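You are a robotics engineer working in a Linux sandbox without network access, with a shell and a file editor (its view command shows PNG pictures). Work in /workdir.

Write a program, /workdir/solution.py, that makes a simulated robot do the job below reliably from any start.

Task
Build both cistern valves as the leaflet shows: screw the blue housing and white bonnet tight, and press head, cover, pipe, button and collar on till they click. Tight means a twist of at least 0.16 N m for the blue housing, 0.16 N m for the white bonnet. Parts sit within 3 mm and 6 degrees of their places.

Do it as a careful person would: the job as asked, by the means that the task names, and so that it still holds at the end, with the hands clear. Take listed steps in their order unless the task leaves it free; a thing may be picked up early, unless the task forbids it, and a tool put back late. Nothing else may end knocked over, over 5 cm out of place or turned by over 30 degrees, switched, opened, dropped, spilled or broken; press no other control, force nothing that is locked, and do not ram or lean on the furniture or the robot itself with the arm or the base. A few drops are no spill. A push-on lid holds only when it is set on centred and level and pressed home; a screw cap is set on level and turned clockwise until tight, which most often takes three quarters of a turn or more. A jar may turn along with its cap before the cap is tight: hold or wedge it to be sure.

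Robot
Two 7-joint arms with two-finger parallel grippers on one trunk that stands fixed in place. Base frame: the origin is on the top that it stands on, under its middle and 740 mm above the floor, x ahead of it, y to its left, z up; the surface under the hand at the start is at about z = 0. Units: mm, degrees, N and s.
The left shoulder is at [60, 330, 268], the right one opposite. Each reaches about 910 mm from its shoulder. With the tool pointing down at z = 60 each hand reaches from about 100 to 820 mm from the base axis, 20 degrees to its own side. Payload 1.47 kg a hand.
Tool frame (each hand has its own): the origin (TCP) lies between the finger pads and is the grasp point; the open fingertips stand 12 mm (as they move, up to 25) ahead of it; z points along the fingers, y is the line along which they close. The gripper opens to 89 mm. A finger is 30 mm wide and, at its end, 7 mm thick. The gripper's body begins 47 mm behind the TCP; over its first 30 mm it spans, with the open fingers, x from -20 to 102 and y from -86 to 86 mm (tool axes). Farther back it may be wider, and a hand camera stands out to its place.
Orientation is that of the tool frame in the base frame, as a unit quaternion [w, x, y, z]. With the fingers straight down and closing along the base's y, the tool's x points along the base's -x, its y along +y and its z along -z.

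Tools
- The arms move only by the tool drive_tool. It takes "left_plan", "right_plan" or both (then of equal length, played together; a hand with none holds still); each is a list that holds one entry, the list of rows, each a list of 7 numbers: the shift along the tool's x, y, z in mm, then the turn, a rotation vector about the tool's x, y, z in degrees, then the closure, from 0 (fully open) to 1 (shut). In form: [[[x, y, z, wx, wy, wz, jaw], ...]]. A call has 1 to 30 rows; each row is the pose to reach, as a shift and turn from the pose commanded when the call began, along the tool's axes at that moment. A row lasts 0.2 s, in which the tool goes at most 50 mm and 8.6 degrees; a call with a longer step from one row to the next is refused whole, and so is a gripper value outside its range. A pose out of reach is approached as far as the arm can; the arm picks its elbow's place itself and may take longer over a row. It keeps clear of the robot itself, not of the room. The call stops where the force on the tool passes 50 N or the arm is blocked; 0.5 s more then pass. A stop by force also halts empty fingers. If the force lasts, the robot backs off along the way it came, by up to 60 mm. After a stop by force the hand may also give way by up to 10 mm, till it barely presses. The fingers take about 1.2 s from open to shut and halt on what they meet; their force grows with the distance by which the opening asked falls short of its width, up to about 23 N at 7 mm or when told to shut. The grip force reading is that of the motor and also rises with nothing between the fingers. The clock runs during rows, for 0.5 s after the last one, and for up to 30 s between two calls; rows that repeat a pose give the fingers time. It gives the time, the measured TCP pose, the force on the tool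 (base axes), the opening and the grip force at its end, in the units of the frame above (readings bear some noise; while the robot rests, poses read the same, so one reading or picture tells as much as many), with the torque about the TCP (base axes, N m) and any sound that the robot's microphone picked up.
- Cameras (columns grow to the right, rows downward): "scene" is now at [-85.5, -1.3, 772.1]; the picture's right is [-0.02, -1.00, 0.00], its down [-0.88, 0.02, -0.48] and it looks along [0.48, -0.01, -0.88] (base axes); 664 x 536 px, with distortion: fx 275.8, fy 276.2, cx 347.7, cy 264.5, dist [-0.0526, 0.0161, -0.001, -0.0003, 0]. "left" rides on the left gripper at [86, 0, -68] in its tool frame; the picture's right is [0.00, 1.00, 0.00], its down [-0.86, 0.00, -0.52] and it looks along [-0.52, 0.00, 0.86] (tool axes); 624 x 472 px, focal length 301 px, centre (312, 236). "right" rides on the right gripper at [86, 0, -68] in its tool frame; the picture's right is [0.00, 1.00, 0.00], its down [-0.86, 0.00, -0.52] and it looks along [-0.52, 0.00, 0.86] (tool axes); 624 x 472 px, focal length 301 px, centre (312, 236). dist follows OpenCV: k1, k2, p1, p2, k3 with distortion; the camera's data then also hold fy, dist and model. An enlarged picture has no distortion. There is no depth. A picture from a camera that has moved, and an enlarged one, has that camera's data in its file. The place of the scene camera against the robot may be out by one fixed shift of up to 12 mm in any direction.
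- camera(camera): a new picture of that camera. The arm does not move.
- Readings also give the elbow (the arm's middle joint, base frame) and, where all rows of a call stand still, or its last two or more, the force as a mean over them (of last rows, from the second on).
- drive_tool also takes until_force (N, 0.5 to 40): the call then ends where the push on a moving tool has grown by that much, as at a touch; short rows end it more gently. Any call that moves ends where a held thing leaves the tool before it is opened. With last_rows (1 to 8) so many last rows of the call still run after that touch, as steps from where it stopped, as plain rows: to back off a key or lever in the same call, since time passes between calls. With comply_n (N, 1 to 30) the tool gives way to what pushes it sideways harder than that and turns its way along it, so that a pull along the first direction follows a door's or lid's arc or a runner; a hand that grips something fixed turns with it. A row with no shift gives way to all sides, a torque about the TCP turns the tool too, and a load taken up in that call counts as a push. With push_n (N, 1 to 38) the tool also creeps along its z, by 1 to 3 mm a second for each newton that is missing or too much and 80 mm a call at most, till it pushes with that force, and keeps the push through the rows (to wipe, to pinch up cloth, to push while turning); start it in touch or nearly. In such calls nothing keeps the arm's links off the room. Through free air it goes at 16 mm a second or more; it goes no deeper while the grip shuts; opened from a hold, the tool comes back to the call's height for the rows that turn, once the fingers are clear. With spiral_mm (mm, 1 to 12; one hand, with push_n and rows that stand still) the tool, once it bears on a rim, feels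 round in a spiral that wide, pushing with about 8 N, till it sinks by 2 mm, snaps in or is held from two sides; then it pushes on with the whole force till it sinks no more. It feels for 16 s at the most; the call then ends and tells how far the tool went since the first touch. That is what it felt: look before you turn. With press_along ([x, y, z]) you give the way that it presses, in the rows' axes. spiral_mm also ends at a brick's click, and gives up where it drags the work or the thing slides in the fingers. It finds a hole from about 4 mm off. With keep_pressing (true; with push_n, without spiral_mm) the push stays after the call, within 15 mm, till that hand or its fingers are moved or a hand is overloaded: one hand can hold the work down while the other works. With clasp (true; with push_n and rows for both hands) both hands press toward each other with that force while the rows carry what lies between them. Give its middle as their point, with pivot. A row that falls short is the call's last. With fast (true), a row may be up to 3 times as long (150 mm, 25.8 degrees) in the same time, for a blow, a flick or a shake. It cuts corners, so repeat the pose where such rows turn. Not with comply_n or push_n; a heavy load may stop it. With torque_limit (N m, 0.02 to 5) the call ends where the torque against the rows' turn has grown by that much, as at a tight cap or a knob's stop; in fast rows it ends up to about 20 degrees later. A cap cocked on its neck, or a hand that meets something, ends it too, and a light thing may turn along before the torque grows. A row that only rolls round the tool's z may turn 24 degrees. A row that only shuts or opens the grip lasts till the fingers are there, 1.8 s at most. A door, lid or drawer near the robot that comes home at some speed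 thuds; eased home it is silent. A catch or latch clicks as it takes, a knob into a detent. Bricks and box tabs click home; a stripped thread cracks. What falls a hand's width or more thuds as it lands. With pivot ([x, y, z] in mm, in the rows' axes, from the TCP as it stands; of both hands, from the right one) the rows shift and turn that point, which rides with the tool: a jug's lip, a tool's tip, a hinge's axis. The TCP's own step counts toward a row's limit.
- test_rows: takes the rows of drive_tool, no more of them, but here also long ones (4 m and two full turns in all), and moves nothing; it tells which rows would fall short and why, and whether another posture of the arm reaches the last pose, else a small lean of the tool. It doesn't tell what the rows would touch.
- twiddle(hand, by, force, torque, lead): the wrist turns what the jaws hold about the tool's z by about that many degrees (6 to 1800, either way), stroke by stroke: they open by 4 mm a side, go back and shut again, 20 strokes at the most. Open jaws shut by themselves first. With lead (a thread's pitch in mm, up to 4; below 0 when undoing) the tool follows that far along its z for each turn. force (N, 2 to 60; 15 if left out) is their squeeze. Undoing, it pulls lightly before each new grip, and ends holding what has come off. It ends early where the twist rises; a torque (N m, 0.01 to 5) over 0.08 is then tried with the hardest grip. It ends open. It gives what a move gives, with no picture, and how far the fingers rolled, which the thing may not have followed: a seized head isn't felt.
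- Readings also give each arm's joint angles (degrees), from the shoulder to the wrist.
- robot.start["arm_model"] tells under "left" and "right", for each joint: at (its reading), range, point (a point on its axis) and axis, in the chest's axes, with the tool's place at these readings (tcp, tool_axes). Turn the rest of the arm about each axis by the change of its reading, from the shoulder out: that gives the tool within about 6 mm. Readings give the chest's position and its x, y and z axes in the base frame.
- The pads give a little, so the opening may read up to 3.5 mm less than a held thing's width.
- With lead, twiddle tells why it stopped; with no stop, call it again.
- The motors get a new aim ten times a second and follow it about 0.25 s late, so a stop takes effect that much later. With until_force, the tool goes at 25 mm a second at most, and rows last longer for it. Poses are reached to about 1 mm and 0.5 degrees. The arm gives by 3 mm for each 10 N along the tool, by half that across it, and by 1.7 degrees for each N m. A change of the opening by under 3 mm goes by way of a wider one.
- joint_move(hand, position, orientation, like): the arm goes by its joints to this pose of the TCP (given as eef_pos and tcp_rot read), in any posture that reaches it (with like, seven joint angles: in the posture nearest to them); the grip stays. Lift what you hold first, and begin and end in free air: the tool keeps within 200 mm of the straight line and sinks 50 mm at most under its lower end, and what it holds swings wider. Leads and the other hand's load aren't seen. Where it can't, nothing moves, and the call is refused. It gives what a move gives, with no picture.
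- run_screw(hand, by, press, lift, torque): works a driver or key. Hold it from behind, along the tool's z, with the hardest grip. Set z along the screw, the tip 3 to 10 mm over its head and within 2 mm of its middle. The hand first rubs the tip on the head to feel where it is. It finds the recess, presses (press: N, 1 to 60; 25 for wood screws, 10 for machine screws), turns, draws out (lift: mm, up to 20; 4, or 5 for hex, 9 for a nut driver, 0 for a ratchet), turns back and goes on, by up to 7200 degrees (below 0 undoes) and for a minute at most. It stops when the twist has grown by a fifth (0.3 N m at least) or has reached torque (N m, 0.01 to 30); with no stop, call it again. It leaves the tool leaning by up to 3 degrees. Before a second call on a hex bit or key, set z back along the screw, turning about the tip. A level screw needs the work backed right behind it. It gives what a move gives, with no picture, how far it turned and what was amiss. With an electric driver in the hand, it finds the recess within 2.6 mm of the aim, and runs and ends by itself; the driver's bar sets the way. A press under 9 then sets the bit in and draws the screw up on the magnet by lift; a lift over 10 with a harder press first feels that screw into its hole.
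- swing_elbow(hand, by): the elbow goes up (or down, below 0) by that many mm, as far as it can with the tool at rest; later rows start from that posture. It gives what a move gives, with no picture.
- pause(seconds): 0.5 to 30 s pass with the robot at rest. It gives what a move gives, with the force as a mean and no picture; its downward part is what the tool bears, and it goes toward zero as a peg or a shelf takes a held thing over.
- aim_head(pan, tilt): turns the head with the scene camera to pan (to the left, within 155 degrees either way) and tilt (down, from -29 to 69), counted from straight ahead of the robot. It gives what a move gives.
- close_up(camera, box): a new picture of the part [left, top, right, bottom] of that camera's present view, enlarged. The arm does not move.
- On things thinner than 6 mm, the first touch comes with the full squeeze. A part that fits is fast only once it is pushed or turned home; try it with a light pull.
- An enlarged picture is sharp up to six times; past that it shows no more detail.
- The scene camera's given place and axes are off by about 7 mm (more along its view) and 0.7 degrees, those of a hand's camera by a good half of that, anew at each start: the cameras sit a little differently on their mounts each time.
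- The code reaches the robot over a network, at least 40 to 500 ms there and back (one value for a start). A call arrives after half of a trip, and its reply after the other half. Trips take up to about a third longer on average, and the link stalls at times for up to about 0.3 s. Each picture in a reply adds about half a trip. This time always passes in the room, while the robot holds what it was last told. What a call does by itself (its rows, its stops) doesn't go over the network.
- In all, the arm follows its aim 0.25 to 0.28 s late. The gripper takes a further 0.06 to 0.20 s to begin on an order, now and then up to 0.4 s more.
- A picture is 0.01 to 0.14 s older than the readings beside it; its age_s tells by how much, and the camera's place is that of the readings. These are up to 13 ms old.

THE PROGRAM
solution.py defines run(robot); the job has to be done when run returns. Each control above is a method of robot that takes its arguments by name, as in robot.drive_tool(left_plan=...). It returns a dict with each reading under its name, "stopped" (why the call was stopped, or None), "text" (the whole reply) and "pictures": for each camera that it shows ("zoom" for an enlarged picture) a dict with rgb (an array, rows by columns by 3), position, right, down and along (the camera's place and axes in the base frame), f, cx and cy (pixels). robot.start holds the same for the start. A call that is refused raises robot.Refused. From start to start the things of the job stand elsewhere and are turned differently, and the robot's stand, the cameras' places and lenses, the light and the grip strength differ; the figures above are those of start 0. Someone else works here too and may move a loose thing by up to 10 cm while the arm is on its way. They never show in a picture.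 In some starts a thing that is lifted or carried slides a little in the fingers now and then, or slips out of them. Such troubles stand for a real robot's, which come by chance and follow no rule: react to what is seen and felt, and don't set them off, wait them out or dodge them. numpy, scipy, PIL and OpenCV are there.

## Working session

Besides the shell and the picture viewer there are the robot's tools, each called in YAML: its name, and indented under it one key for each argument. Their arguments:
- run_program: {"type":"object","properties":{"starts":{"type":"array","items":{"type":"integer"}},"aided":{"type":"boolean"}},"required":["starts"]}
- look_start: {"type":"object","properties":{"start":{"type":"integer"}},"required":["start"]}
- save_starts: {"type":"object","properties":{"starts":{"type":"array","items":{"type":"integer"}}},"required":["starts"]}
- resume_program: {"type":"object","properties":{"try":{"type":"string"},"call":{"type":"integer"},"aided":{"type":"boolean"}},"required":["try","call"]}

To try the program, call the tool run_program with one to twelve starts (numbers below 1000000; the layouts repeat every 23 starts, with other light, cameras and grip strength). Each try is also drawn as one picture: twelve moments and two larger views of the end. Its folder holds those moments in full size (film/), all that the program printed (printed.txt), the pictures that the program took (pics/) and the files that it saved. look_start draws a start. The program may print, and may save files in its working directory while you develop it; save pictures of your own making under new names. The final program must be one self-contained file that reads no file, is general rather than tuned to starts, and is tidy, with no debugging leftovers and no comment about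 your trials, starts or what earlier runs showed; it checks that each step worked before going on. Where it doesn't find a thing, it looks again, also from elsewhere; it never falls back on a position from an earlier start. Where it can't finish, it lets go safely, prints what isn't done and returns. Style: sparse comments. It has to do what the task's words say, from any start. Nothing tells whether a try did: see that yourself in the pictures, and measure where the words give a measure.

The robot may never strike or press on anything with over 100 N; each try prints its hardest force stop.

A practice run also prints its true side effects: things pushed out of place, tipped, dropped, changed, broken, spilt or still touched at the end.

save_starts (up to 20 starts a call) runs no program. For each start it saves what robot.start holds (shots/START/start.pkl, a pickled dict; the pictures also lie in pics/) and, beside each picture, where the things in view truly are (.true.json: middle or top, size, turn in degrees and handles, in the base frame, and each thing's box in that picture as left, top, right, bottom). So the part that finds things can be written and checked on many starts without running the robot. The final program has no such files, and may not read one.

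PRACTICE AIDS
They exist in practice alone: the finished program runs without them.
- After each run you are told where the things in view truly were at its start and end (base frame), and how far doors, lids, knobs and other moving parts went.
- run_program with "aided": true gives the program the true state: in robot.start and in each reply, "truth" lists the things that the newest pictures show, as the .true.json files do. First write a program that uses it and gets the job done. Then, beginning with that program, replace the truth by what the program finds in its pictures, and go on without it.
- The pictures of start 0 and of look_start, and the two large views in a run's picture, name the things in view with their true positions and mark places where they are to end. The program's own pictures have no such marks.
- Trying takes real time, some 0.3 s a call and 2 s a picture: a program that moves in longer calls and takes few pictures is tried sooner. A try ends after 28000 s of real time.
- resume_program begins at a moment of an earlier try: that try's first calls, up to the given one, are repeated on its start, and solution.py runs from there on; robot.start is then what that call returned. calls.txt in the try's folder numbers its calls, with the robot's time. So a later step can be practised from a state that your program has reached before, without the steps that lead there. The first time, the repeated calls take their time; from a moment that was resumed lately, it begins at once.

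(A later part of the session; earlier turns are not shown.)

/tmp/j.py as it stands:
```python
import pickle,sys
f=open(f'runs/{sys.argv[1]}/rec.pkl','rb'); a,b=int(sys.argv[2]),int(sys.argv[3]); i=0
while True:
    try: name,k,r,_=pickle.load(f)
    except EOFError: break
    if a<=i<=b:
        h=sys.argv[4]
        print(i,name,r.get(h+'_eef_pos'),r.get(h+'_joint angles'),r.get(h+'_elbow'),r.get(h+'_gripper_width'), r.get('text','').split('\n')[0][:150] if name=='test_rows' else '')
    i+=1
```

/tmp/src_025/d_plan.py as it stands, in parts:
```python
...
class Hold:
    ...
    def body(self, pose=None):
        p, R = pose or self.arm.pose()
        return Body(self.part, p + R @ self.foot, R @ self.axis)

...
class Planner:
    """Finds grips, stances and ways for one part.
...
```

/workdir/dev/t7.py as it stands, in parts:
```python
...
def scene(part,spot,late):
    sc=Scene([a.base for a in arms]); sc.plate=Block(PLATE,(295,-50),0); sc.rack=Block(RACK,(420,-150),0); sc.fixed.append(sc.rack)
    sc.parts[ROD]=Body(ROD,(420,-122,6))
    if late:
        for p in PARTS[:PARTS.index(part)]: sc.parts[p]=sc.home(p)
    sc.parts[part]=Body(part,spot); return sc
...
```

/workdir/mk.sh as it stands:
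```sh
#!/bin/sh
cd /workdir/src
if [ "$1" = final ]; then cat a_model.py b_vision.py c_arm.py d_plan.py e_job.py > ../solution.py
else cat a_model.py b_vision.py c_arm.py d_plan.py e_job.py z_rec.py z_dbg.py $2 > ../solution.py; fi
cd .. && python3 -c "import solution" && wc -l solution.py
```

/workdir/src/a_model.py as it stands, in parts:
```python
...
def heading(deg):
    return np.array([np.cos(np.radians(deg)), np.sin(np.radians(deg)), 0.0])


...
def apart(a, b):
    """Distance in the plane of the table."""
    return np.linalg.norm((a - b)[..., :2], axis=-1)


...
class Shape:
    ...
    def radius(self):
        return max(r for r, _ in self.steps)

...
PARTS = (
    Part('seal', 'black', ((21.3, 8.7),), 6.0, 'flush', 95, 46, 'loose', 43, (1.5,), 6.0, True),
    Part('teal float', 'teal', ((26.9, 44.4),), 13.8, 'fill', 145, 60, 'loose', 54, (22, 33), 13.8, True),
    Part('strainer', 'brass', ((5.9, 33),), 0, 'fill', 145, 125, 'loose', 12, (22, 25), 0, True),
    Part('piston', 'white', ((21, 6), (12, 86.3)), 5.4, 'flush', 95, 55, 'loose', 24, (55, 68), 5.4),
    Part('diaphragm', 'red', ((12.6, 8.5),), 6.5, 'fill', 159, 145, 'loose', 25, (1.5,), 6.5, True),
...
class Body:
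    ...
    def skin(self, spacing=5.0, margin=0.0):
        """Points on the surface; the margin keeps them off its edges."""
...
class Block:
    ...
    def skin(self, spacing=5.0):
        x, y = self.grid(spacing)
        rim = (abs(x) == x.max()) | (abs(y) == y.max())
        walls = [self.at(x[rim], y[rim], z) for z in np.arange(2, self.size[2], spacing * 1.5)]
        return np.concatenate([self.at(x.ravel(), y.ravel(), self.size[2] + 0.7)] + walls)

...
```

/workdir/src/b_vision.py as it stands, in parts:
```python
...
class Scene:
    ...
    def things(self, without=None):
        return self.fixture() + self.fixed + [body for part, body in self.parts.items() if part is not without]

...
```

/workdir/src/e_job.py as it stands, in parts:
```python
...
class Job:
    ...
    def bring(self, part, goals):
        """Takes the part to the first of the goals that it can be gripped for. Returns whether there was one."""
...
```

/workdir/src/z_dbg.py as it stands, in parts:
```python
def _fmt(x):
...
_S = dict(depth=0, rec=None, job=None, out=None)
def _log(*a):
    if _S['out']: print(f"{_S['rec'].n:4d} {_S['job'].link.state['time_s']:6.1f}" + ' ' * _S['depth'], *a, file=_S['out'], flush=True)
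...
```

run_program:
  starts: [12]
  aided: true

```text
start 12: the program ran to its end; ended at 63 s after 156 calls; force stops 0; side effects: none; picture: runs/029_start12/film.png
truly, at the start (base frame, mm): black flush seal middle [204.0, 330.0, 5.0], turned 105.0 degrees; white piston middle [382.0, 50.0, 44.0], turned 169.0 degrees; yellow float middle [76.0, 195.0, 15.0], turned -49.0 degrees; orange push rod middle [420.0, -22.0, 59.0], turned -90.0 degrees; button spring middle [291.0, 212.0, 11.0], turned -43.0 degrees; teal float middle [191.0, -297.0, 23.0], turned 79.0 degrees; brass strainer middle [272.0, -100.0, 17.0], turned -96.0 degrees; red diaphragm middle [440.0, 49.0, 5.0], turned -178.0 degrees; blue housing middle [403.0, 193.0, 59.0], turned -60.0 degrees; grey valve head middle [335.0, 327.0, 15.0], turned 74.0 degrees; chrome push button middle [416.0, 323.0, 9.0], turned 151.0 degrees; button collar middle [239.0, 478.0, 21.0], turned 52.0 degrees; white bonnet middle [410.0, -205.0, 23.0], turned 83.0 degrees; green cover middle [321.0, -129.0, 9.0], turned -122.0 degrees; purple refill pipe middle [160.0, -36.0, 30.0], turned -16.0 degrees
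truly, at the end (base frame, mm): black flush seal middle [204.0, 330.0, 5.0], turned 105.0 degrees; white piston middle [382.0, 50.0, 44.0], turned 169.0 degrees; yellow float middle [76.0, 195.0, 15.0], turned -49.0 degrees; orange push rod middle [420.0, -22.0, 59.0], turned -90.0 degrees; button spring middle [291.0, 212.0, 11.0], turned -43.0 degrees; teal float middle [191.0, -297.0, 23.0], turned 79.0 degrees; brass strainer middle [272.0, -100.0, 17.0], turned -96.0 degrees; red diaphragm middle [440.0, 49.0, 5.0], turned -178.0 degrees; blue housing middle [403.0, 193.0, 59.0], turned -60.0 degrees; grey valve head middle [335.0, 327.0, 15.0], turned 74.0 degrees; chrome push button middle [416.0, 323.0, 9.0], turned 151.0 degrees; button collar middle [239.0, 478.0, 21.0], turned 52.0 degrees; white bonnet middle [410.0, -205.0, 23.0], turned 83.0 degrees; green cover middle [321.0, -129.0, 9.0], turned -122.0 degrees; purple refill pipe middle [160.0, -36.0, 30.0], turned -16.0 degrees
120, "row 11: the arm would meet the robot's body; short by 3.0 mm and 0.0 degrees; no clear pos"]
50 -31 150 [120, "row 11: the arm would meet the robot's body; short by 10.0 mm and 0.0 degrees; another pos"]
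50 -31 210 [105, "row 12: the arm would meet the robot's body; short by 17.0 mm and 0.0 degrees; no clear po"]
50 0 180 [190, 'row 11: joint 2, 4 at its end ']
50 22 15 [140, "row 13: the arm would meet the robot's body; short by 15.0 mm and 0.0 degrees; no clear po"]
100 -31 180 [105, "row 15: the arm would meet the robot's body; short by 34.0 mm and 0.0 degrees; another pos"]
100 -22 180 [90, "row 14: the arm would meet the robot's body; short by 10.0 mm and 0.0 degrees; no clear po"]
100 -12 180 [120, 'row 15: joint 2, 4 at its end ']
100 -31 150 [105, "row 14: the arm would meet the robot's body; short by 12.0 mm and 0.0 degrees; no clear po"]
100 -31 210 [120, "row 15: the arm would meet the robot's body; short by 35.0 mm and 0.0 degrees; another pos"]
100 0 180 [190, 'row 14: joint 2, 4 at its end ']
100 22 15 [140, "row 14: the arm would meet the robot's body; short by 15.0 mm and 0.0 degrees; no clear po"]
-50 -31 180 [105, "row 20: the arm would meet the robot's body; short by 10.0 mm and 0.0 degrees; no clear po"]
-50 -22 180 [105, 'row 20: joint 4 at its end ']
-50 -12 180 [140, "row 21: the arm would meet the robot's body; short by 10.0 mm and 0.0 degrees; another pos"]
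-50 -31 150 [120, "row 20: the arm would meet the robot's body; short by 6.0 mm and 0.0 degrees; another post"]
-50 -31 210 [120, "row 20: the arm would meet the robot's body; short by 13.0 mm and 0.0 degrees; no clear po"]
-50 0 180 [190, 'row 20: joint 2, 4 at its end ']
-50 22 15 [140, "row 20: the arm would meet the robot's body; short by 20.0 mm and 0.0 degrees; no clear po"]
-90 -31 180 ["row 24: the arm would meet the robot's body; short by 13.0 mm and 0.0 degrees; no clear po"]
-90 -22 180 [105, "row 24: the arm would meet the robot's body; short by 7.0 mm and 0.0 degrees; another post"]
-90 -12 180 [140, "row 25: the arm would meet the robot's body; short by 13.0 mm and 0.0 degrees; another pos"]
-90 -31 150 ["row 20: the arm would meet the robot's body; short by 11.0 mm and 0.0 degrees; no clear po"]
-90 -31 210 ["row 21: the arm would meet the robot's body; short by 10.0 mm and 0.0 degrees; another pos"]
-90 0 180 [190, 'row 24: joint 2, 4 at its end ']
-90 22 15 [140, "row 24: the arm would meet the robot's body; short by 20.0 mm and 0.0 degrees; no clear po"]
```

```bash
cd /workdir; cat src/x_drop.py; cat > src/x_near.py <<'E'


_step = Job.step; _done = set(); _free = Planner.free_spots; _rng = None
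def _step2(self, part):
    global _rng
    if _rng is None: _rng = np.random.default_rng(int(abs(self.link.robot.start['left_eef_pos'][0]) * 100))
    if PARTS.index(part) > 6: raise SystemExit
    if part not in _done and part in self.scene.parts:
        _done.add(part); body = self.scene.parts[part]
        arm = min(self.arms, key=lambda a: a.radius(body.foot))
        for _ in range(3):
            gap, b = _rng.uniform(5, 35), _rng.uniform(-100, 110)
            q = arm.base + (64 + gap + part.radius) * heading(arm.side * b) if _rng.random() < 0.75 else (52 + gap + part.radius) * heading(b * 0.8)
            if min(apart(t.skin(8.0), q).min() for t in self.scene.things(part) if t not in self.scene.fixed) < part.radius + 25: continue
            Planner.free_spots = lambda s, a: [(0, q)]
            _log('PRINT harness', part.name, _fmt(q), round(gap), round(b))
            try: ok = self.bring(part, ['stand'])
            finally: Planner.free_spots = _free
            if ok:
                _log('PRINT harness placed', _fmt(self.scene.parts.get(part))); self.scene.parts[part] = body; break
    return _step(self, part)
Job.step = _step2
_S['cap'] = 4500
E
./mk.sh dev x_near.py
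```

```text
_carry, _travel, _search = Job.carry, Arm.travel, Job.search
_D = dict(rng=None, armed=False, done=set(), lost=0, rate=0.4)
def _carry2(job, goal, climb):
    if _D['rng'] is None: _D['rng'] = np.random.default_rng(int(abs(job.scene.plate.middle[1]) * 1000) + int(abs(job.link.robot.start['left_eef_pos'][0]) * 10))
    part = job.hold.part
    _D['armed'] = part not in _D['done'] and _D['rng'].random() < _D['rate']; _D['done'].add(part)
    return _carry(job, goal, climb)
def _travel2(arm, stances, width=None):
    job = _S['job']
    if not (_D['armed'] and job.hold and job.hold.arm is arm): return _travel(arm, stances, width)
    _D['armed'] = False; poses = arm.route(stances); k = int(_D['rng'].integers(0, len(poses))); hold = job.hold
    first = max(k - 8, 0)
    if first: arm.follow(poses[:first])
    rows = arm.rows(poses[first:k + 2]); jaw = arm.closure(min(hold.part.width + 12, 89))
    for row in rows[max(k - first - 1, 0):]: row[6] = jaw
    arm.drive(rows + [rows[-1]] * 2); arm.jaw = jaw
    _log('DROPPED', hold.part.name, f'{k}/{len(poses)} at', _fmt(hold.body(poses[k])))
    raise Setback('dropped')
def _search2(job, part):
    try: _search(job, part)
    except Setback:
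        _D['lost'] += 1
        if _D['lost'] > 1: raise SystemExit('lost for good')
        raise
Job.carry, Arm.travel, Job.search = _carry2, _travel2, _search2
_S['cap'] = 2700
2035 solution.py
```

run_program:
  starts: [0,1,7,16]
  aided: true

```text
start 0: the program ran to its end; ended at 1488 s after 1110 calls; force stops 0; side effects: none; picture: runs/030_start0/film.png
truly, at the start (base frame, mm): black flush seal middle [287.0, 101.0, 5.0], turned -165.0 degrees; white piston middle [448.0, 224.0, 44.0], turned 44.0 degrees; yellow float middle [362.0, 196.0, 15.0], turned 129.0 degrees; orange push rod middle [420.0, -122.0, 59.0], turned -90.0 degrees; button spring middle [388.0, 100.0, 11.0], turned 39.0 degrees; teal float middle [237.0, -253.0, 23.0], turned -106.0 degrees; brass strainer middle [195.0, 62.0, 17.0], turned -61.0 degrees; red diaphragm middle [186.0, -55.0, 5.0], turned 80.0 degrees; blue housing middle [190.0, 275.0, 59.0], turned 133.0 degrees; grey valve head middle [470.0, 79.0, 15.0], turned -44.0 degrees; chrome push button middle [180.0, 152.0, 9.0], turned 107.0 degrees; button collar middle [397.0, 336.0, 21.0], turned 152.0 degrees; white bonnet middle [464.0, -300.0, 23.0], turned 153.0 degrees; green cover middle [371.0, -44.0, 9.0], turned 176.0 degrees; purple refill pipe middle [484.0, -124.0, 30.0], turned 32.0 degrees; leaflet middle [668.0, -140.0, 133.0], turned -97.0 degrees
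truly, at the end (base frame, mm): black flush seal middle [295.0, 10.0, 51.0], turned 15.0 degrees; white piston middle [295.0, 10.0, 99.0], turned 7.0 degrees; yellow float middle [294.0, 10.0, 76.0], turned -20.0 degrees; orange push rod middle [420.0, -122.0, 59.0], turned -90.0 degrees; button spring middle [388.0, 100.0, 11.0], turned 39.0 degrees; teal float middle [295.0, -94.0, 83.0], turned 141.0 degrees; blue housing middle [190.0, 275.0, 59.0], turned 133.0 degrees; grey valve head middle [470.0, 79.0, 15.0], turned -44.0 degrees; chrome push button middle [180.0, 152.0, 9.0], turned 107.0 degrees; button collar middle [397.0, 336.0, 21.0], turned 152.0 degrees; white bonnet middle [295.0, -95.0, 156.0], turned -167.0 degrees; green cover middle [371.0, -44.0, 9.0], turned 176.0 degrees; purple refill pipe middle [484.0, -124.0, 30.0], turned 32.0 degrees; leaflet middle [668.0, -140.0, 133.0], turned -97.0 degrees
CRASH
8 undone

start 1: the program ran to its end; ended at 997 s after 718 calls; force stops 0; side effects: none; picture: runs/030_start1/film.png
truly, at the start (base frame, mm): black flush seal middle [389.0, 238.0, 5.0], turned 178.0 degrees; white piston middle [402.0, 491.0, 44.0], turned 34.0 degrees; orange push rod middle [420.0, 128.0, 59.0], turned -90.0 degrees; button spring middle [520.0, 60.0, 11.0], turned -82.0 degrees; teal float middle [501.0, 233.0, 23.0], turned -58.0 degrees; brass strainer middle [203.0, 170.0, 17.0], turned 152.0 degrees; red diaphragm middle [104.0, -74.0, 5.0], turned -14.0 degrees; blue housing middle [410.0, 394.0, 59.0], turned 150.0 degrees; grey valve head middle [168.0, 255.0, 15.0], turned -50.0 degrees; chrome push button middle [291.0, 603.0, 9.0], turned -129.0 degrees; button collar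 middle [303.0, 484.0, 21.0], turned 89.0 degrees; white bonnet middle [301.0, -24.0, 23.0], turned 44.0 degrees; green cover middle [461.0, -26.0, 9.0], turned 104.0 degrees; purple refill pipe middle [318.0, -111.0, 30.0], turned 112.0 degrees; leaflet middle [675.0, 247.0, 133.0], turned -86.0 degrees
truly, at the end (base frame, mm): black flush seal middle [295.0, 260.0, 51.0], turned -170.0 degrees; white piston middle [294.0, 260.0, 99.0], turned -16.0 degrees; yellow float middle [295.0, 260.0, 76.0], turned 74.0 degrees; orange push rod middle [420.0, 128.0, 59.0], turned -90.0 degrees; teal float middle [296.0, 155.0, 83.0], turned -89.0 degrees; blue housing middle [410.0, 394.0, 59.0], turned 150.0 degrees; grey valve head middle [168.0, 255.0, 15.0], turned -50.0 degrees; chrome push button middle [291.0, 603.0, 9.0], turned -129.0 degrees; button collar middle [303.0, 484.0, 21.0], turned 89.0 degrees; white bonnet middle [295.0, 155.0, 156.0], turned 103.0 degrees; green cover middle [461.0, -26.0, 9.0], turned 104.0 degrees; purple refill pipe middle [318.0, -111.0, 30.0], turned 112.0 degrees; leaflet middle [675.0, 247.0, 133.0], turned -86.0 degrees
CRASH
8 undone

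start 7: the program ran to its end; ended at 1192 s after 813 calls; force stops 0; side effects: none; picture: runs/030_start7/film.png
truly, at the start (base frame, mm): black flush seal middle [367.0, 67.0, 5.0], turned 36.0 degrees; white piston middle [148.0, 214.0, 44.0], turned -86.0 degrees; yellow float middle [401.0, 140.0, 15.0], turned 76.0 degrees; orange push rod middle [420.0, -122.0, 59.0], turned -90.0 degrees; button spring middle [215.0, -145.0, 11.0], turned 153.0 degrees; teal float middle [223.0, -235.0, 23.0], turned 118.0 degrees; brass strainer middle [256.0, -379.0, 17.0], turned -34.0 degrees; red diaphragm middle [302.0, -300.0, 5.0], turned -93.0 degrees; blue housing middle [178.0, 12.0, 59.0], turned -173.0 degrees; grey valve head middle [398.0, 283.0, 15.0], turned -79.0 degrees; chrome push button middle [303.0, 374.0, 9.0], turned -107.0 degrees; button collar middle [289.0, 115.0, 21.0], turned 103.0 degrees; white bonnet middle [385.0, -287.0, 23.0], turned -139.0 degrees; green cover middle [363.0, -78.0, 9.0], turned -23.0 degrees; purple refill pipe middle [516.0, -36.0, 30.0], turned 100.0 degrees; leaflet middle [697.0, -48.0, 133.0], turned -95.0 degrees
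truly, at the end (base frame, mm): black flush seal middle [294.0, 10.0, 51.0], turned 6.0 degrees; white piston middle [295.0, 10.0, 99.0], turned -157.0 degrees; yellow float middle [294.0, 11.0, 76.0], turned 48.0 degrees; button spring middle [215.0, -145.0, 11.0], turned 153.0 degrees; teal float middle [294.0, -94.0, 83.0], turned 148.0 degrees; blue housing middle [178.0, 12.0, 59.0], turned -173.0 degrees; grey valve head middle [398.0, 283.0, 15.0], turned -79.0 degrees; chrome push button middle [303.0, 374.0, 9.0], turned -107.0 degrees; button collar middle [289.0, 115.0, 21.0], turned 103.0 degrees; white bonnet middle [295.0, -95.0, 156.0], turned -90.0 degrees; green cover middle [430.0, -1.0, 9.0], turned -143.0 degrees; purple refill pipe middle [516.0, -36.0, 30.0], turned 100.0 degrees; leaflet middle [697.0, -48.0, 133.0], turned -95.0 degrees
CRASH
8 undone

start 16: the program ran to its end; ended at 1394 s after 961 calls; force stops 0; side effects: none; picture: runs/030_start16/film.png
truly, at the start (base frame, mm): black flush seal middle [403.0, 110.0, 5.0], turned 148.0 degrees; white piston middle [204.0, -67.0, 44.0], turned -145.0 degrees; yellow float middle [322.0, 211.0, 15.0], turned 125.0 degrees; orange push rod middle [420.0, -172.0, 59.0], turned -90.0 degrees; button spring middle [519.0, -86.0, 11.0], turned 173.0 degrees; teal float middle [357.0, -504.0, 23.0], turned -130.0 degrees; brass strainer middle [365.0, 25.0, 17.0], turned -98.0 degrees; red diaphragm middle [517.0, -37.0, 5.0], turned 26.0 degrees; blue housing middle [487.0, 169.0, 59.0], turned 12.0 degrees; grey valve head middle [191.0, 77.0, 15.0], turned 88.0 degrees; chrome push button middle [200.0, 1.0, 9.0], turned -126.0 degrees; button collar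 middle [207.0, 203.0, 21.0], turned 46.0 degrees; white bonnet middle [222.0, -204.0, 23.0], turned 18.0 degrees; green cover middle [219.0, -297.0, 9.0], turned -135.0 degrees; purple refill pipe middle [303.0, -276.0, 30.0], turned -3.0 degrees; leaflet middle [668.0, 23.0, 133.0], turned -92.0 degrees
truly, at the end (base frame, mm): black flush seal middle [295.0, -39.0, 51.0], turned 18.0 degrees; white piston middle [295.0, -40.0, 99.0], turned -47.0 degrees; yellow float middle [295.0, -41.0, 76.0], turned 45.0 degrees; orange push rod middle [420.0, -172.0, 59.0], turned -90.0 degrees; button spring middle [519.0, -86.0, 11.0], turned 173.0 degrees; teal float middle [295.0, -145.0, 83.0], turned -61.0 degrees; blue housing middle [487.0, 169.0, 59.0], turned 12.0 degrees; grey valve head middle [191.0, 77.0, 15.0], turned 88.0 degrees; chrome push button middle [200.0, 1.0, 9.0], turned -126.0 degrees; button collar middle [207.0, 203.0, 21.0], turned 46.0 degrees; white bonnet middle [295.0, -145.0, 156.0], turned -2.0 degrees; green cover middle [219.0, -297.0, 9.0], turned -135.0 degrees; purple refill pipe middle [303.0, -276.0, 30.0], turned -3.0 degrees; leaflet middle [668.0, 23.0, 133.0], turned -92.0 degrees
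CRASH
8 undone
```

```bash
cd /workdir; for d in runs/030_*; do echo == $d; grep -E 'PRINT|Error|out of reach|< examine|= picking.*post' $d/log.txt | sed -e 's/drive_tool.*approached as far as the arm can//' -e 's/ -> <move <hold/ /' -e 's/open .*refusals/ref/' | cut -c1-170; done | head -150
```

```text
== runs/030_start0
  65  116.6 = picking <seal [286.1, 101.3, 0.0] lean 0.0> post  right [0.0, 0.0, 25.3] 0.0> ([286.1, 101.3, 25.3] -90.06 0.00) ref 0 (24s)
  67  116.6 = picking <cover [370.9, -44.2, 0.0] lean 0.0> post  right [0.0, 0.0, 27.3] 0.0> ([370.9, -44.2, 27.3] -180.06 0.00) ref 0 (3s)
  67  116.6 PRINT harness seal [149.7, 343.4, 0.0] 5 8
 111  116.6 PRINT harness seal [73.1, 57.3, 0.0] 20 48
 143  178.9  < examine -> True <seal [73.4, 55.6, 0.0] lean 0.0> TRUE [74.0, 55.0] z[0.0, 9.0] tilt 0 (26s)
 143  178.9 PRINT harness placed <seal [73.4, 55.6, 0.0] lean 0.0>
 147  189.8  = picking <seal [286.1, 101.3, 0.0] lean 0.0> post  right [0.0, 0.0, 25.3] 0.0> ([286.1, 101.3, 25.3] -90.06 0.00) ref 0 (8s)
 151  196.5 PRINT Setback: the seal is not where it was
 203  276.5   < examine -> True <seal [73.4, 55.5, 0.0] lean 0.0> TRUE [74.0, 55.0] z[0.0, 9.0] tilt 0 (31s)
 205  276.5  = picking <seal [73.4, 55.5, 0.0] lean 0.0> post  left [-9.0, 0.0, 25.3] 0.0> ([82.3, 57.1, 25.3] 189.94 0.00) ref 0 (4s)
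 228  311.1 PRINT harness teal float [155.8, -398.1, 0.0] 27 35
 245  335.3  # swing_elbow right hand out of reach, approached as far as the arm can: row 1
 247  336.9  # : row 2 (row 2: the arm would meet the robot's body; short by 6.0 mm and 0.0 degrees)
 260  348.2  < examine -> False None TRUE [233.0, -355.0] z[-5.0, 59.0] tilt 90 (19s)
 260  348.2 PRINT harness placed None
 262  348.2  = picking <teal float [236.1, -253.0, 0.0] lean 0.0> post  right [5.2, 0.0, 46.7] -12.0> ([240.1, -250.7, 46.8] -150.06 -12.00) ref 0 (7s)
 266  355.7 PRINT Setback: the teal float is not where it was
 317  423.4   < examine -> True <teal float [251.4, -343.5, 26.9] lean 90.0> TRUE [233.0, -355.0] z[-5.0, 59.0] tilt 90 (25s)
 344  460.3   < examine -> True <teal float [362.5, -438.9, 26.9] lean 90.0> TRUE [370.0, -419.0] z[-7.0, 59.0] tilt 90 (20s)
 371  500.3   < examine -> True <teal float [369.6, -419.1, 0.0] lean 0.0> TRUE [370.0, -420.0] z[0.0, 45.0] tilt 180 (14s)
 373  500.3  = picking <teal float [369.6, -419.1, 0.0] lean 0.0> post  right [0.0, 0.0, 44.2] 0.0> ([369.6, -419.1, 44.2] -130.06 0.00) ref 0 (4s)
 377  509.4 PRINT Setback: the teal float is not where it was
 427  576.0   < examine -> True <teal float [446.0, -389.8, 0.0] lean 0.0> TRUE [446.0, -390.0] z[0.0, 45.0] tilt 180 (16s)
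 429  576.0  = picking <teal float [446.0, -389.8, 0.0] lean 0.0> post  right [0.0, 0.0, 44.2] 0.0> ([446.0, -389.8, 44.2] -120.06 0.00) ref 0 
 448  602.9 PRINT harness strainer [87.8, -7.9, 0.0] 30 -6
 498  659.5  < examine -> True <strainer [88.5, -8.1, 0.0] lean 0.0> TRUE [88.0, -8.0] z[0.0, 34.0] tilt 0 (17s)
 498  659.5 PRINT harness placed <strainer [88.5, -8.1, 0.0] lean 0.0>
 502  668.5  = picking <strainer [194.8, 61.8, 0.0] lean 0.0> post  left [0.0, 0.0, 47.1] 0.0> ([194.8, 61.8, 47.1] 49.94 0.00) ref 0 (8s)
 506  674.1 PRINT Setback: the strainer is not where it was
 554  733.2   < examine -> True <strainer [88.2, -8.1, 0.0] lean 0.0> TRUE [88.0, -8.0] z[0.0, 34.0] tilt 0 (13s)
 565  747.4  = picking <strainer [88.2, -8.1, 0.0] lean 0.0> post  right [5.2, 0.0, 49.7] -12.0> ([92.7, -5.5, 49.7] -150.06 -12.00) ref 3 (20s)
 584  772.5 PRINT harness piston [90.2, -44.9, 0.0] 28 -33
 616  825.9  < examine -> True <piston [90.2, -45.4, 0.0] lean 0.0> TRUE [90.0, -46.0] z[0.0, 87.0] tilt 0 (19s)
 616  825.9 PRINT harness placed <piston [90.2, -45.4, 0.0] lean 0.0>
 620  837.8  = picking <piston [448.0, 223.9, 0.0] lean 0.0> post  left [0.0, 0.0, 80.1] 0.0> ([448.0, 223.9, 80.1] 89.94 0.00) ref 0 (9s)
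 624  841.9 PRINT Setback: the piston is not where it was
 672  901.1   < examine -> True <piston [90.3, -45.3, 0.0] lean 0.0> TRUE [90.0, -46.0] z[0.0, 87.0] tilt 0 (17s)
 674  901.1  = picking <piston [90.3, -45.3, 0.0] lean 0.0> post  right [-12.1, 0.0, 82.0] 12.0> ([95.2, -43.6, 82.7] 19.94 12.00) ref 0 (4s)
 695  929.5 PRINT harness diaphragm [150.8, -277.7, 0.0] 28 -30
 753  979.5  < examine -> True <diaphragm [150.9, -277.8, 0.0] lean 0.0> TRUE [151.0, -278.0] z[0.0, 9.0] tilt 0 (12s)
 753  979.5 PRINT harness placed <diaphragm [150.9, -277.8, 0.0] lean 0.0>
 757  988.6  = picking <diaphragm [185.5, -54.7, 0.0] lean 0.0> post  left [0.0, 0.0, 26.6] 0.0> ([185.5, -54.7, 26.6] 39.94 0.00) ref 0 (7s)
 761  994.5 PRINT Setback: the diaphragm is not where it was
 809 1050.1   < examine -> True <diaphragm [150.7, -277.9, 0.0] lean 0.0> TRUE [151.0, -278.0] z[0.0, 9.0] tilt 0 (10s)
 811 1050.1  = picking <diaphragm [150.7, -277.9, 0.0] lean 0.0> post  right [11.4, 0.0, 29.0] -31.0> ([155.2, -275.3, 30.7] -150.06 -31.00) ref 0 
 831 1072.7 PRINT harness yellow float [84.1, 9.8, 0.0] 11 8
 871 1114.4  < examine -> True <yellow float [84.6, 9.6, 0.0] lean 0.0> TRUE [85.0, 9.0] z[0.0, 30.0] tilt 0 (13s)
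 871 1114.4 PRINT harness placed <yellow float [84.6, 9.6, 0.0] lean 0.0>
 873 1114.4  = picking <yellow float [361.7, 196.7, 0.0] lean 0.0> post  left [0.0, 0.0, 37.8] 0.0> ([361.7, 196.7, 37.8] 89.94 0.00) ref 0 
 878 1123.8 PRINT Setback: the yellow float is not where it was
 928 1192.6   < examine -> True <yellow float [84.4, 9.2, 0.0] lean 0.0> TRUE [85.0, 9.0] z[0.0, 30.0] tilt 0 (22s)
 932 1205.1  = picking <yellow float [84.4, 9.2, 0.0] lean 0.0> post  right [3.6, 0.0, 40.5] -12.0> ([89.3, 10.0, 40.4] -170.06 -12.00) ref 0 (10s)
 953 1234.3 PRINT harness bonnet [104.0, -238.2, 0.0] 17 -64
1008 1273.1  < examine -> True <bonnet [103.8, -235.6, 0.0] lean 0.0> TRUE [104.0, -236.0] z[0.0, 46.0] tilt 0 (17s)
1008 1273.1 PRINT harness placed <bonnet [103.8, -235.6, 0.0] lean 0.0>
1010 1273.1  = picking <bonnet [463.6, -300.3, 0.0] lean 0.0> post  right [0.0, 0.0, 33.9] 0.0> ([463.6, -300.3, 33.9] -110.06 0.00) ref 0 (4s)
1014 1280.5 PRINT Setback: the bonnet is not where it was
1064 1344.8   < examine -> True <bonnet [104.0, -235.6, 0.0] lean 0.0> TRUE [104.0, -236.0] z[0.0, 46.0] tilt 0 (12s)
1066 1344.8  = picking <bonnet [104.0, -235.6, 0.0] lean 0.0> post  right [9.1, 0.0, 39.1] -31.0> ([108.2, -224.1, 38.2] -110.06 -31.00) ref 0 (3s)
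1097 1384.9  = picking <bonnet [294.8, -94.9, 141.7] lean 0.8> post  left [0.0, 0.0, 45.9] 0.0> ([294.8, -94.9, 187.6] 49.94 0.00) ref 0 (4s)
== runs/030_start1
  66   99.7 = picking <strainer [202.0, 170.9, 0.0] lean 0.0> post  left [5.2, 0.0, 49.7] -12.0> ([199.4, 166.3, 49.7] 59.90 -12.00) ref 0 (21s)
  66   99.7 PRINT harness seal [97.9, 217.8, 0.0] 33 -71
 145  180.4  < examine -> True <seal [97.6, 215.5, 0.0] lean 0.0> TRUE [99.0, 215.0] z[0.0, 9.0] tilt 0 (15s)
 145  180.4 PRINT harness placed <seal [97.6, 215.5, 0.0] lean 0.0>
 147  180.4  = picking <seal [388.3, 238.5, 0.0] lean 0.0> post  left [0.0, 0.0, 25.3] 0.0> ([388.3, 238.5, 25.3] 149.90 0.00) ref 0 
 151  188.1 PRINT Setback: the seal is not where it was
 201  258.6   < examine -> True <seal [97.6, 215.7, 0.0] lean 0.0> TRUE [99.0, 215.0] z[0.0, 9.0] tilt 0 (26s)
 207  258.6  = picking <seal [97.6, 215.7, 0.0] lean 0.0> post  left [11.4, 0.0, 27.7] -31.0> ([97.6, 211.2, 29.6] 89.90 -31.00) ref 2 (8s)
 237  300.8  = picking <teal float [500.7, 233.4, 0.0] lean 0.0> post  left [0.0, 0.0, 44.2] 0.0> ([500.7, 233.4, 44.2] 99.90 0.00) ref 0 (4s)
 256  325.0 PRINT harness strainer [62.3, 49.0, 0.0] 21 48
 286  365.7  < examine -> True <strainer [61.5, 48.5, 0.0] lean 0.0> TRUE [62.0, 48.0] z[0.0, 34.0] tilt 0 (21s)
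 286  365.7 PRINT harness placed <strainer [61.5, 48.5, 0.0] lean 0.0>
 288  365.7  = picking <strainer [202.0, 170.9, 0.0] lean 0.0> post  left [5.2, 0.0, 49.7] -12.0> ([199.4, 166.3, 49.7] 59.90 -12.00) ref 0 (5s)
 292  374.3 PRINT Setback: the strainer is not where it was
 343  448.6   < examine -> True <strainer [61.6, 48.7, 0.0] lean 0.0> TRUE [62.0, 48.0] z[0.0, 34.0] tilt 0 (34s)
 345  448.6  = picking <strainer [61.6, 48.7, 0.0] lean 0.0> post  left [0.4, 0.0, 50.7] -12.0> ([70.4, 53.8, 49.7] 209.90 -12.00) ref 0 (6s)
 367  477.3  = picking <piston [401.2, 492.8, 0.0] lean 0.0> post  left [0.0, 0.0, 80.1] 0.0> ([401.2, 492.8, 80.1] 139.90 0.00) ref 0 (3s)
 386  501.1 PRINT harness diaphragm [85.6, -12.6, 0.0] 22 -10
 423  556.0  < examine -> True <diaphragm [83.9, -11.2, 0.0] lean 0.0> TRUE [85.0, -12.0] z[0.0, 9.0] tilt 0 (10s)
 423  556.0 PRINT harness placed <diaphragm [83.9, -11.2, 0.0] lean 0.0>
 425  556.0  = picking <diaphragm [102.7, -73.2, 0.0] lean 0.0> post  right [0.0, 0.0, 26.6] 0.0> ([102.7, -73.2, 26.6] -0.10 0.00) ref 0 
 429  562.4 PRINT Setback: the diaphragm is not where it was
 482  637.5   < examine -> True <diaphragm [83.9, -11.0, 0.0] lean 0.0> TRUE [85.0, -12.0] z[0.0, 9.0] tilt 0 (13s)
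 487  650.3  = picking <diaphragm [83.9, -11.0, 0.0] lean 0.0> post  left [1.0, 0.0, 29.6] -12.0> ([89.0, -12.0, 29.2] 169.90 -12.00) ref 0 (11s)
 506  675.3 PRINT harness yellow float [125.7, 423.5, 0.0] 29 55
 535  712.5  < examine -> True <yellow float [124.8, 423.4, 0.0] lean 0.0> TRUE [126.0, 423.0] z[0.0, 30.0] tilt 0 (13s)
 535  712.5 PRINT harness placed <yellow float [124.8, 423.4, 0.0] lean 0.0>
 537  712.5  = picking <yellow float [69.0, 453.0, 0.0] lean 0.0> post  left [11.2, 0.0, 42.4] -31.0> ([76.9, 462.4, 42.1] 229.90 -31.00) ref 0 (3s)
 541  720.4 PRINT Setback: the yellow float is not where it was
 592  793.1   < examine -> True <yellow float [125.1, 423.2, 0.0] lean 0.0> TRUE [126.0, 423.0] z[0.0, 30.0] tilt 0 (15s)
 594  793.1  = picking <yellow float [125.1, 423.2, 0.0] lean 0.0> post  left [11.2, 0.0, 42.4] -31.0> ([134.5, 431.0, 42.1] 219.90 -31.00) ref 0 
 612  820.4 PRINT harness bonnet [107.7, -249.7, 0.0] 8 -59
 673  845.1 PRINT Setback: the bonnet cannot be put down from this grip
 694  875.9   < examine -> True <bonnet [189.7, -30.4, 0.0] lean 0.0> TRUE [190.0, -31.0] z[0.0, 46.0] tilt 0 (15s)
 697  884.5  = picking <bonnet [189.7, -30.4, 0.0] lean 0.0> post  left [0.0, 0.0, 33.9] 0.0> ([189.7, -30.4, 33.9] 39.90 0.00) ref 0 (7s)
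== runs/030_start16
  65  127.5 = picking <bonnet [221.3, -203.9, 0.0] lean 0.0> post  right [0.0, 0.0, 33.9] 0.0> ([221.3, -203.9, 33.9] -180.09 0.00) ref 0 (31s)
  71  127.5 = picking <pipe [302.3, -275.6, 0.0] lean 0.0> post  right [-7.9, 0.0, 62.5] 12.0> ([303.2, -280.7, 62.8] -80.09 12.00) ref 0 (6s)
  71  127.5 PRINT harness seal [69.1, -47.1, 0.0] 10 -43
 112  186.2  < examine -> True <seal [69.1, -46.2, 0.0] lean 0.0> TRUE [69.0, -47.0] z[0.0, 9.0] tilt 0 (25s)
 112  186.2 PRINT harness placed <seal [69.1, -46.2, 0.0] lean 0.0>
 116  196.8  = picking <seal [403.0, 110.2, 0.0] lean 0.0> post  left [0.0, 0.0, 25.3] 0.0> ([403.0, 110.2, 25.3] 79.91 0.00) ref 0 (9s)
 120  202.1 PRINT Setback: the seal is not where it was
 168  274.8   < examine -> True <seal [69.1, -46.4, 0.0] lean 0.0> TRUE [69.0, -47.0] z[0.0, 9.0] tilt 0 (23s)
 170  274.8  = picking <seal [69.1, -46.4, 0.0] lean 0.0> post  right [1.0, 0.0, 28.3] -12.0> ([73.3, -48.9, 27.9] -210.09 -12.00) ref 0 (5s)
 195  318.5 PRINT harness teal float [61.8, -441.9, 0.0] 21 89
 229  360.7  < examine -> True <teal float [62.3, -442.3, 0.0] lean 0.0> TRUE [62.0, -443.0] z[0.0, 45.0] tilt 0 (21s)
 229  360.7 PRINT harness placed <teal float [62.3, -442.3, 0.0] lean 0.0>
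 231  360.7  = picking <teal float [356.7, -503.3, 0.0] lean 0.0> post  right [0.0, 0.0, 44.2] 0.0> ([356.7, -503.3, 44.2] -140.09 0.00) ref 0 (6s)
 235  370.2 PRINT Setback: the teal float is not where it was
 286  447.1   < examine -> True <teal float [62.1, -442.3, 0.0] lean 0.0> TRUE [62.0, -443.0] z[0.0, 45.0] tilt 0 (28s)
 288  447.1  = picking <teal float [62.1, -442.3, 0.0] lean 0.0> post  right [15.3, 0.0, 47.7] -31.0> ([64.0, -453.5, 48.7] -260.09 -31.00) ref 0 (5s)
 312  505.7 PRINT harness strainer [44.9, 70.3, 0.0] 25 72
 360  565.8  < examine -> True <strainer [43.9, 70.5, 0.0] lean 0.0> TRUE [44.0, 70.0] z[0.0, 34.0] tilt 0 (21s)
 360  565.8 PRINT harness placed <strainer [43.9, 70.5, 0.0] lean 0.0>
 362  565.8  = picking <strainer [364.4, 25.6, 0.0] lean 0.0> post  left [5.0, 0.0, 47.1] 0.0> ([369.3, 26.4, 47.1] 9.91 0.00) ref 0 (3s)
 366  572.7 PRINT Setback: the strainer is not where it was
 417  653.9   < examine -> True <strainer [43.3, 70.7, 0.0] lean 0.0> TRUE [44.0, 70.0] z[0.0, 34.0] tilt 0 (16s)
 420  653.9  = picking <strainer [43.3, 70.7, 0.0] lean 0.0> post  left [0.4, 0.0, 50.7] -12.0> ([52.8, 74.1, 49.7] 199.91 -12.00) ref 1 (4s)
 440  687.2 PRINT harness piston [59.4, 62.8, 0.0] 13 58
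 482  752.8  < examine -> True <piston [59.8, 62.5, 0.0] lean 0.0> TRUE [60.0, 62.0] z[0.0, 87.0] tilt 0 (22s)
 482  752.8 PRINT harness placed <piston [59.8, 62.5, 0.0] lean 0.0>
 484  752.8  = picking <piston [203.5, -66.5, 0.0] lean 0.0> post  left [0.0, 0.0, 80.1] 0.0> ([203.5, -66.5, 80.1] 39.91 0.00) ref 0 (5s)
 488  763.8 PRINT Setback: the piston is not where it was
 538  838.8   < examine -> True <piston [59.8, 62.3, 0.0] lean 0.0> TRUE [60.0, 62.0] z[0.0, 87.0] tilt 0 (22s)
 540  838.8  = picking <piston [59.8, 62.3, 0.0] lean 0.0> post  left [-7.3, 0.0, 83.0] 12.0> ([69.9, 62.3, 82.7] -0.09 12.00) ref 0 (4s)
 559  872.9 PRINT harness diaphragm [118.6, -414.5, 0.0] 26 55
 629  936.5  < examine -> True <diaphragm [121.6, -413.6, 0.0] lean 0.0> TRUE [122.0, -414.0] z[0.0, 9.0] tilt 0 (14s)
 629  936.5 PRINT harness placed <diaphragm [121.6, -413.6, 0.0] lean 0.0>
 631  936.5  = picking <diaphragm [516.1, -36.4, 0.0] lean 0.0> post  right [0.0, 0.0, 26.6] 0.0> ([516.1, -36.4, 26.6] -80.09 0.00) ref 0 
 635  943.6 PRINT Setback: the diaphragm is not where it was
 686 1018.9   < examine -> True <diaphragm [121.7, -413.5, 0.0] lean 0.0> TRUE [122.0, -414.0] z[0.0, 9.0] tilt 0 (13s)
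 688 1018.9  = picking <diaphragm [121.7, -413.5, 0.0] lean 0.0> post  right [11.4, 0.0, 29.0] -31.0> ([125.0, -417.5, 30.7] -230.09 -31.00) ref 0 
 706 1045.0 PRINT harness yellow float [159.3, 366.3, 0.0] 20 20
 767 1097.6  < examine -> True <yellow float [159.6, 367.1, 0.0] lean 0.0> TRUE [160.0, 367.0] z[0.0, 30.0] tilt 0 (15s)
 767 1097.6 PRINT harness placed <yellow float [159.6, 367.1, 0.0] lean 0.0>
 769 1097.6  = picking <yellow float [321.3, 210.9, 0.0] lean 0.0> post  left [0.0, 0.0, 37.8] 0.0> ([321.3, 210.9, 37.8] 89.91 0.00) ref 0 
 773 1103.7 PRINT Setback: the yellow float is not where it was
 822 1174.1   < examine -> True <yellow float [159.5, 367.2, 0.0] lean 0.0> TRUE [160.0, 367.0] z[0.0, 30.0] tilt 0 (20s)
 824 1174.1  = picking <yellow float [159.5, 367.2, 0.0] lean 0.0> post  left [11.2, 0.0, 42.4] -31.0> ([171.5, 369.3, 42.1] 189.91 -31.00) ref 0 
 843 1207.1 PRINT harness bonnet [150.5, -311.2, 0.0] 7 -12
 914 1247.7 PRINT Setback: the bonnet cannot be put down from this grip
 935 1281.3   < examine -> True <bonnet [489.0, -420.1, 0.0] lean 0.0> TRUE [489.0, -420.0] z[0.0, 46.0] tilt 0 (17s)
 937 1281.3  = picking <bonnet [489.0, -420.1, 0.0] lean 0.0> post  right [0.0, 0.0, 33.9] 0.0> ([489.0, -420.1, 33.9] -120.09 0.00) ref 0 (4s)
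== runs/030_start7
  64   86.9 = picking <seal [366.8, 66.8, 0.0] lean 0.0> post  left [0.0, 0.0, 25.3] 0.0> ([366.8, 66.8, 25.3] 9.90 0.00) ref 0 (23s)
  66   86.9 = picking <cover [360.3, -78.0, 0.0] lean 0.0> post  left [-12.0, 0.0, 32.3] 0.0> ([371.5, -82.2, 32.3] 159.90 0.00) ref 0 (11s)
  99  169.7  < examine -> True <cover [429.7, -0.2, 0.0] lean 0.0> TRUE [430.0, -1.0] z[0.0, 18.0] tilt 0 (24s)
```

```bash
cd /workdir; awk '$1>=228 && $1<=262' runs/030_start0/log.txt | grep -v test_rows | cut -c1-230; python3 /tmp/j.py 030_start0 243 252 right | cut -c1-150; awk '/030_start7/' /dev/null; grep -E 'PRINT|Error|out of reach' runs/030_start7/log.txt | cut -c1-150
```

```text
 228  311.1   = find_on_post seal (.) -> True <seal [294.8, 9.7, 46.5] lean 0.0> ag(0.90 0.81 0.90) TRUE [295.0, 10.0] z[46.0, 55.0] tilt 0 
 228  311.1 PRINT harness teal float [155.8, -398.1, 0.0] 27 35
 232  318.7  = placing <hold right [5.2, 0.0, 46.7] -12.0> stand -> <move <hold right [5.2, 0.0, 46.7] -12.0> ([160.1, -399.6, 46.8] -200.06 -12.00) open 70 c4> refusals 0 
 232  318.7 = picking <teal float [236.1, -253.0, 0.0] lean 0.0> stand -> <move <hold right [5.2, 0.0, 46.7] -12.0> ([240.1, -250.7, 46.8] -150.06 -12.00) open 70 c4> refusals 0 (10s)
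 232  318.7 > pick <move <hold right [5.2, 0.0, 46.7] -12.0> ([240.1, -250.7, 46.8] -150.06 -12.00) open 70 c4> .
 236  323.4  = confirm <teal float [236.1, -253.0, 0.0] lean 0.0> -> <teal float [236.2, -252.5, 0.0] lean 0.0>  ag(0.86 0.60 1.00) TRUE [237.0, -253.0] z[0.0, 45.0] tilt 0 
 240  329.2 < pick -> None <teal float [236.9, -253.8, 0.0] lean 0.1> F[1.2, -0.7, 0.3] w51.7 g22.8 (14s)
 240  329.2 > set_down stand (([240.1, -250.7, 87.2] -150.06 -12.00) ([240.1, -250.7, 216.2] -150.06 -12.00) ([266.0, -235.7, 216.2] -150.06 -12.00) ([266.0, -235.7, 216.2] -150.06 -12.00))
 241  329.2  = placing <hold right [4.8, -0.0, 46.5] -12.2> stand -> <move <hold right [4.8, -0.0, 46.5] -12.2> ([160.2, -400.6, 46.5] -210.06 -12.15) open 70 c4> refusals 0 
 241  329.2  = lowered -> [19] [20, 29, 29, 29, 29, 29, 29, 29, 29, 29, 29, 29, 29, 29, 29, 29, 47, 47, 47] 
 245  335.3  # swing_elbow right hand out of reach, approached as far as the arm can: row 1
 246  335.3  = track <teal float [156.9, -396.8, 47.4] lean 0.4> -> None  ag(0.64 0.62 0.95) TRUE [157.0, -397.0] z[47.0, 92.0] tilt 0 
 247  336.9  # drive_tool right hand out of reach, approached as far as the arm can: row 2 (row 2: the arm would meet the robot's body; short by 6.0 mm and 0.0 degrees)
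 249  339.1  > examine teal float [157.1, -396.8, 69.6]
 249  339.1   > circle right [157.1, -396.8, 69.6] 194.40 arr
 260  348.2   < circle -> (. . .)  (15s)
 260  348.2  < examine -> False None TRUE [233.0, -355.0] z[-5.0, 59.0] tilt 90 (19s)
 260  348.2 PRINT harness placed None
 260  348.2 > step teal float
 262  348.2   = placing <hold right [5.2, 0.0, 46.7] -12.0> post -> <move <hold right [5.2, 0.0, 46.7] -12.0> ([292.4, -90.8, 106.8] -60.06 -12.00) open 70 c2> refusals 0 
 262  348.2  = picking <teal float [236.1, -253.0, 0.0] lean 0.0> post -> <move <hold right [5.2, 0.0, 46.7] -12.0> ([240.1, -250.7, 46.8] -150.06 -12.00) open 70 c4> refusals 0 (7s)
 262  348.2  > pick <move <hold right [5.2, 0.0, 46.7] -12.0> ([240.1, -250.7, 46.8] -150.06 -12.00) open 70 c4> .
243 drive_tool [161.1, -398.9, 93.4] [-48.4, -65.3, 22.3, 181.2, 18.3, 75.8, -17.2] [-86.6, -135.0, 434.5] 51.7 
244 test_rows None None None None right hand would fall short: row 1 (row 1: the arm would meet the robot's body; short by 47.0 mm and 0.0 degrees; an
245 swing_elbow [161.6, -399.2, 93.9] [-48.5, -65.1, 22.4, 181.1, 18.2, 75.7, -17.2] [-86.6, -135.0, 434.5] 51.7 
246 close_up None None None None 
247 drive_tool [161.6, -399.3, 93.9] [-49.4, -65.5, 23.6, 181.0, 19.3, 76.0, -18.1] [-84.4, -129.8, 432.6] 51.7 
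248 drive_tool [161.6, -399.2, 93.9] [-49.4, -65.5, 23.6, 181.0, 19.3, 76.0, -18.1] [-84.4, -129.8, 432.6] 70.3 
249 drive_tool [160.8, -398.5, 134.5] [-51.1, -70.1, 19.8, 175.7, 15.1, 85.5, -18.7] [-89.8, -117.0, 417.6] 70.3 
250 test_rows None None None None every row is in reach
251 drive_tool [256.1, -456.0, 195.9] [-60.8, -40.2, 25.0, 152.2, 13.5, 77.8, -17.0] [5.0, -184.8, 524.6] 70.3 
252 test_rows None None None None every row is in reach
 101  169.7 PRINT harness seal [29.9, -93.1, 0.0] 25 -90
 135  229.4 PRINT harness placed <seal [29.3, -92.6, 0.0] lean 0.0>
 144  248.2 PRINT Setback: the seal is not where it was
 214  340.1 PRINT harness teal float [65.9, -227.6, 0.0] 12 -87
 244  373.6 PRINT harness placed <teal float [64.7, -226.7, 0.0] lean 0.0>
 250  382.8 PRINT Setback: the teal float is not where it was
 326  487.8 PRINT harness strainer [31.3, -67.2, 0.0] 16 -81
 355  528.2 PRINT harness placed <strainer [31.5, -67.1, 0.0] lean 0.0>
 362  540.7 PRINT Setback: the strainer is not where it was
 444  653.7 PRINT harness piston [119.5, 432.6, 0.0] 34 60
 475  700.9 PRINT harness placed <piston [119.7, 434.1, 0.0] lean 0.0>
 481  710.6 PRINT Setback: the piston is not where it was
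 552  809.4 PRINT harness diaphragm [134.0, -380.4, 0.0] 13 34
 598  830.4 PRINT Setback: the diaphragm cannot be put down from this grip
 641  884.8 PRINT harness yellow float [24.4, 105.6, 0.0] 35 96
 672  927.9 PRINT harness placed <yellow float [23.5, 106.0, 0.0] lean 0.0>
 678  934.3 PRINT Setback: the yellow float is not where it was
 750 1042.1 PRINT harness bonnet [172.2, -347.2, 0.0] 28 9
 771 1060.8 PRINT Setback: the bonnet cannot be put down from this grip
```

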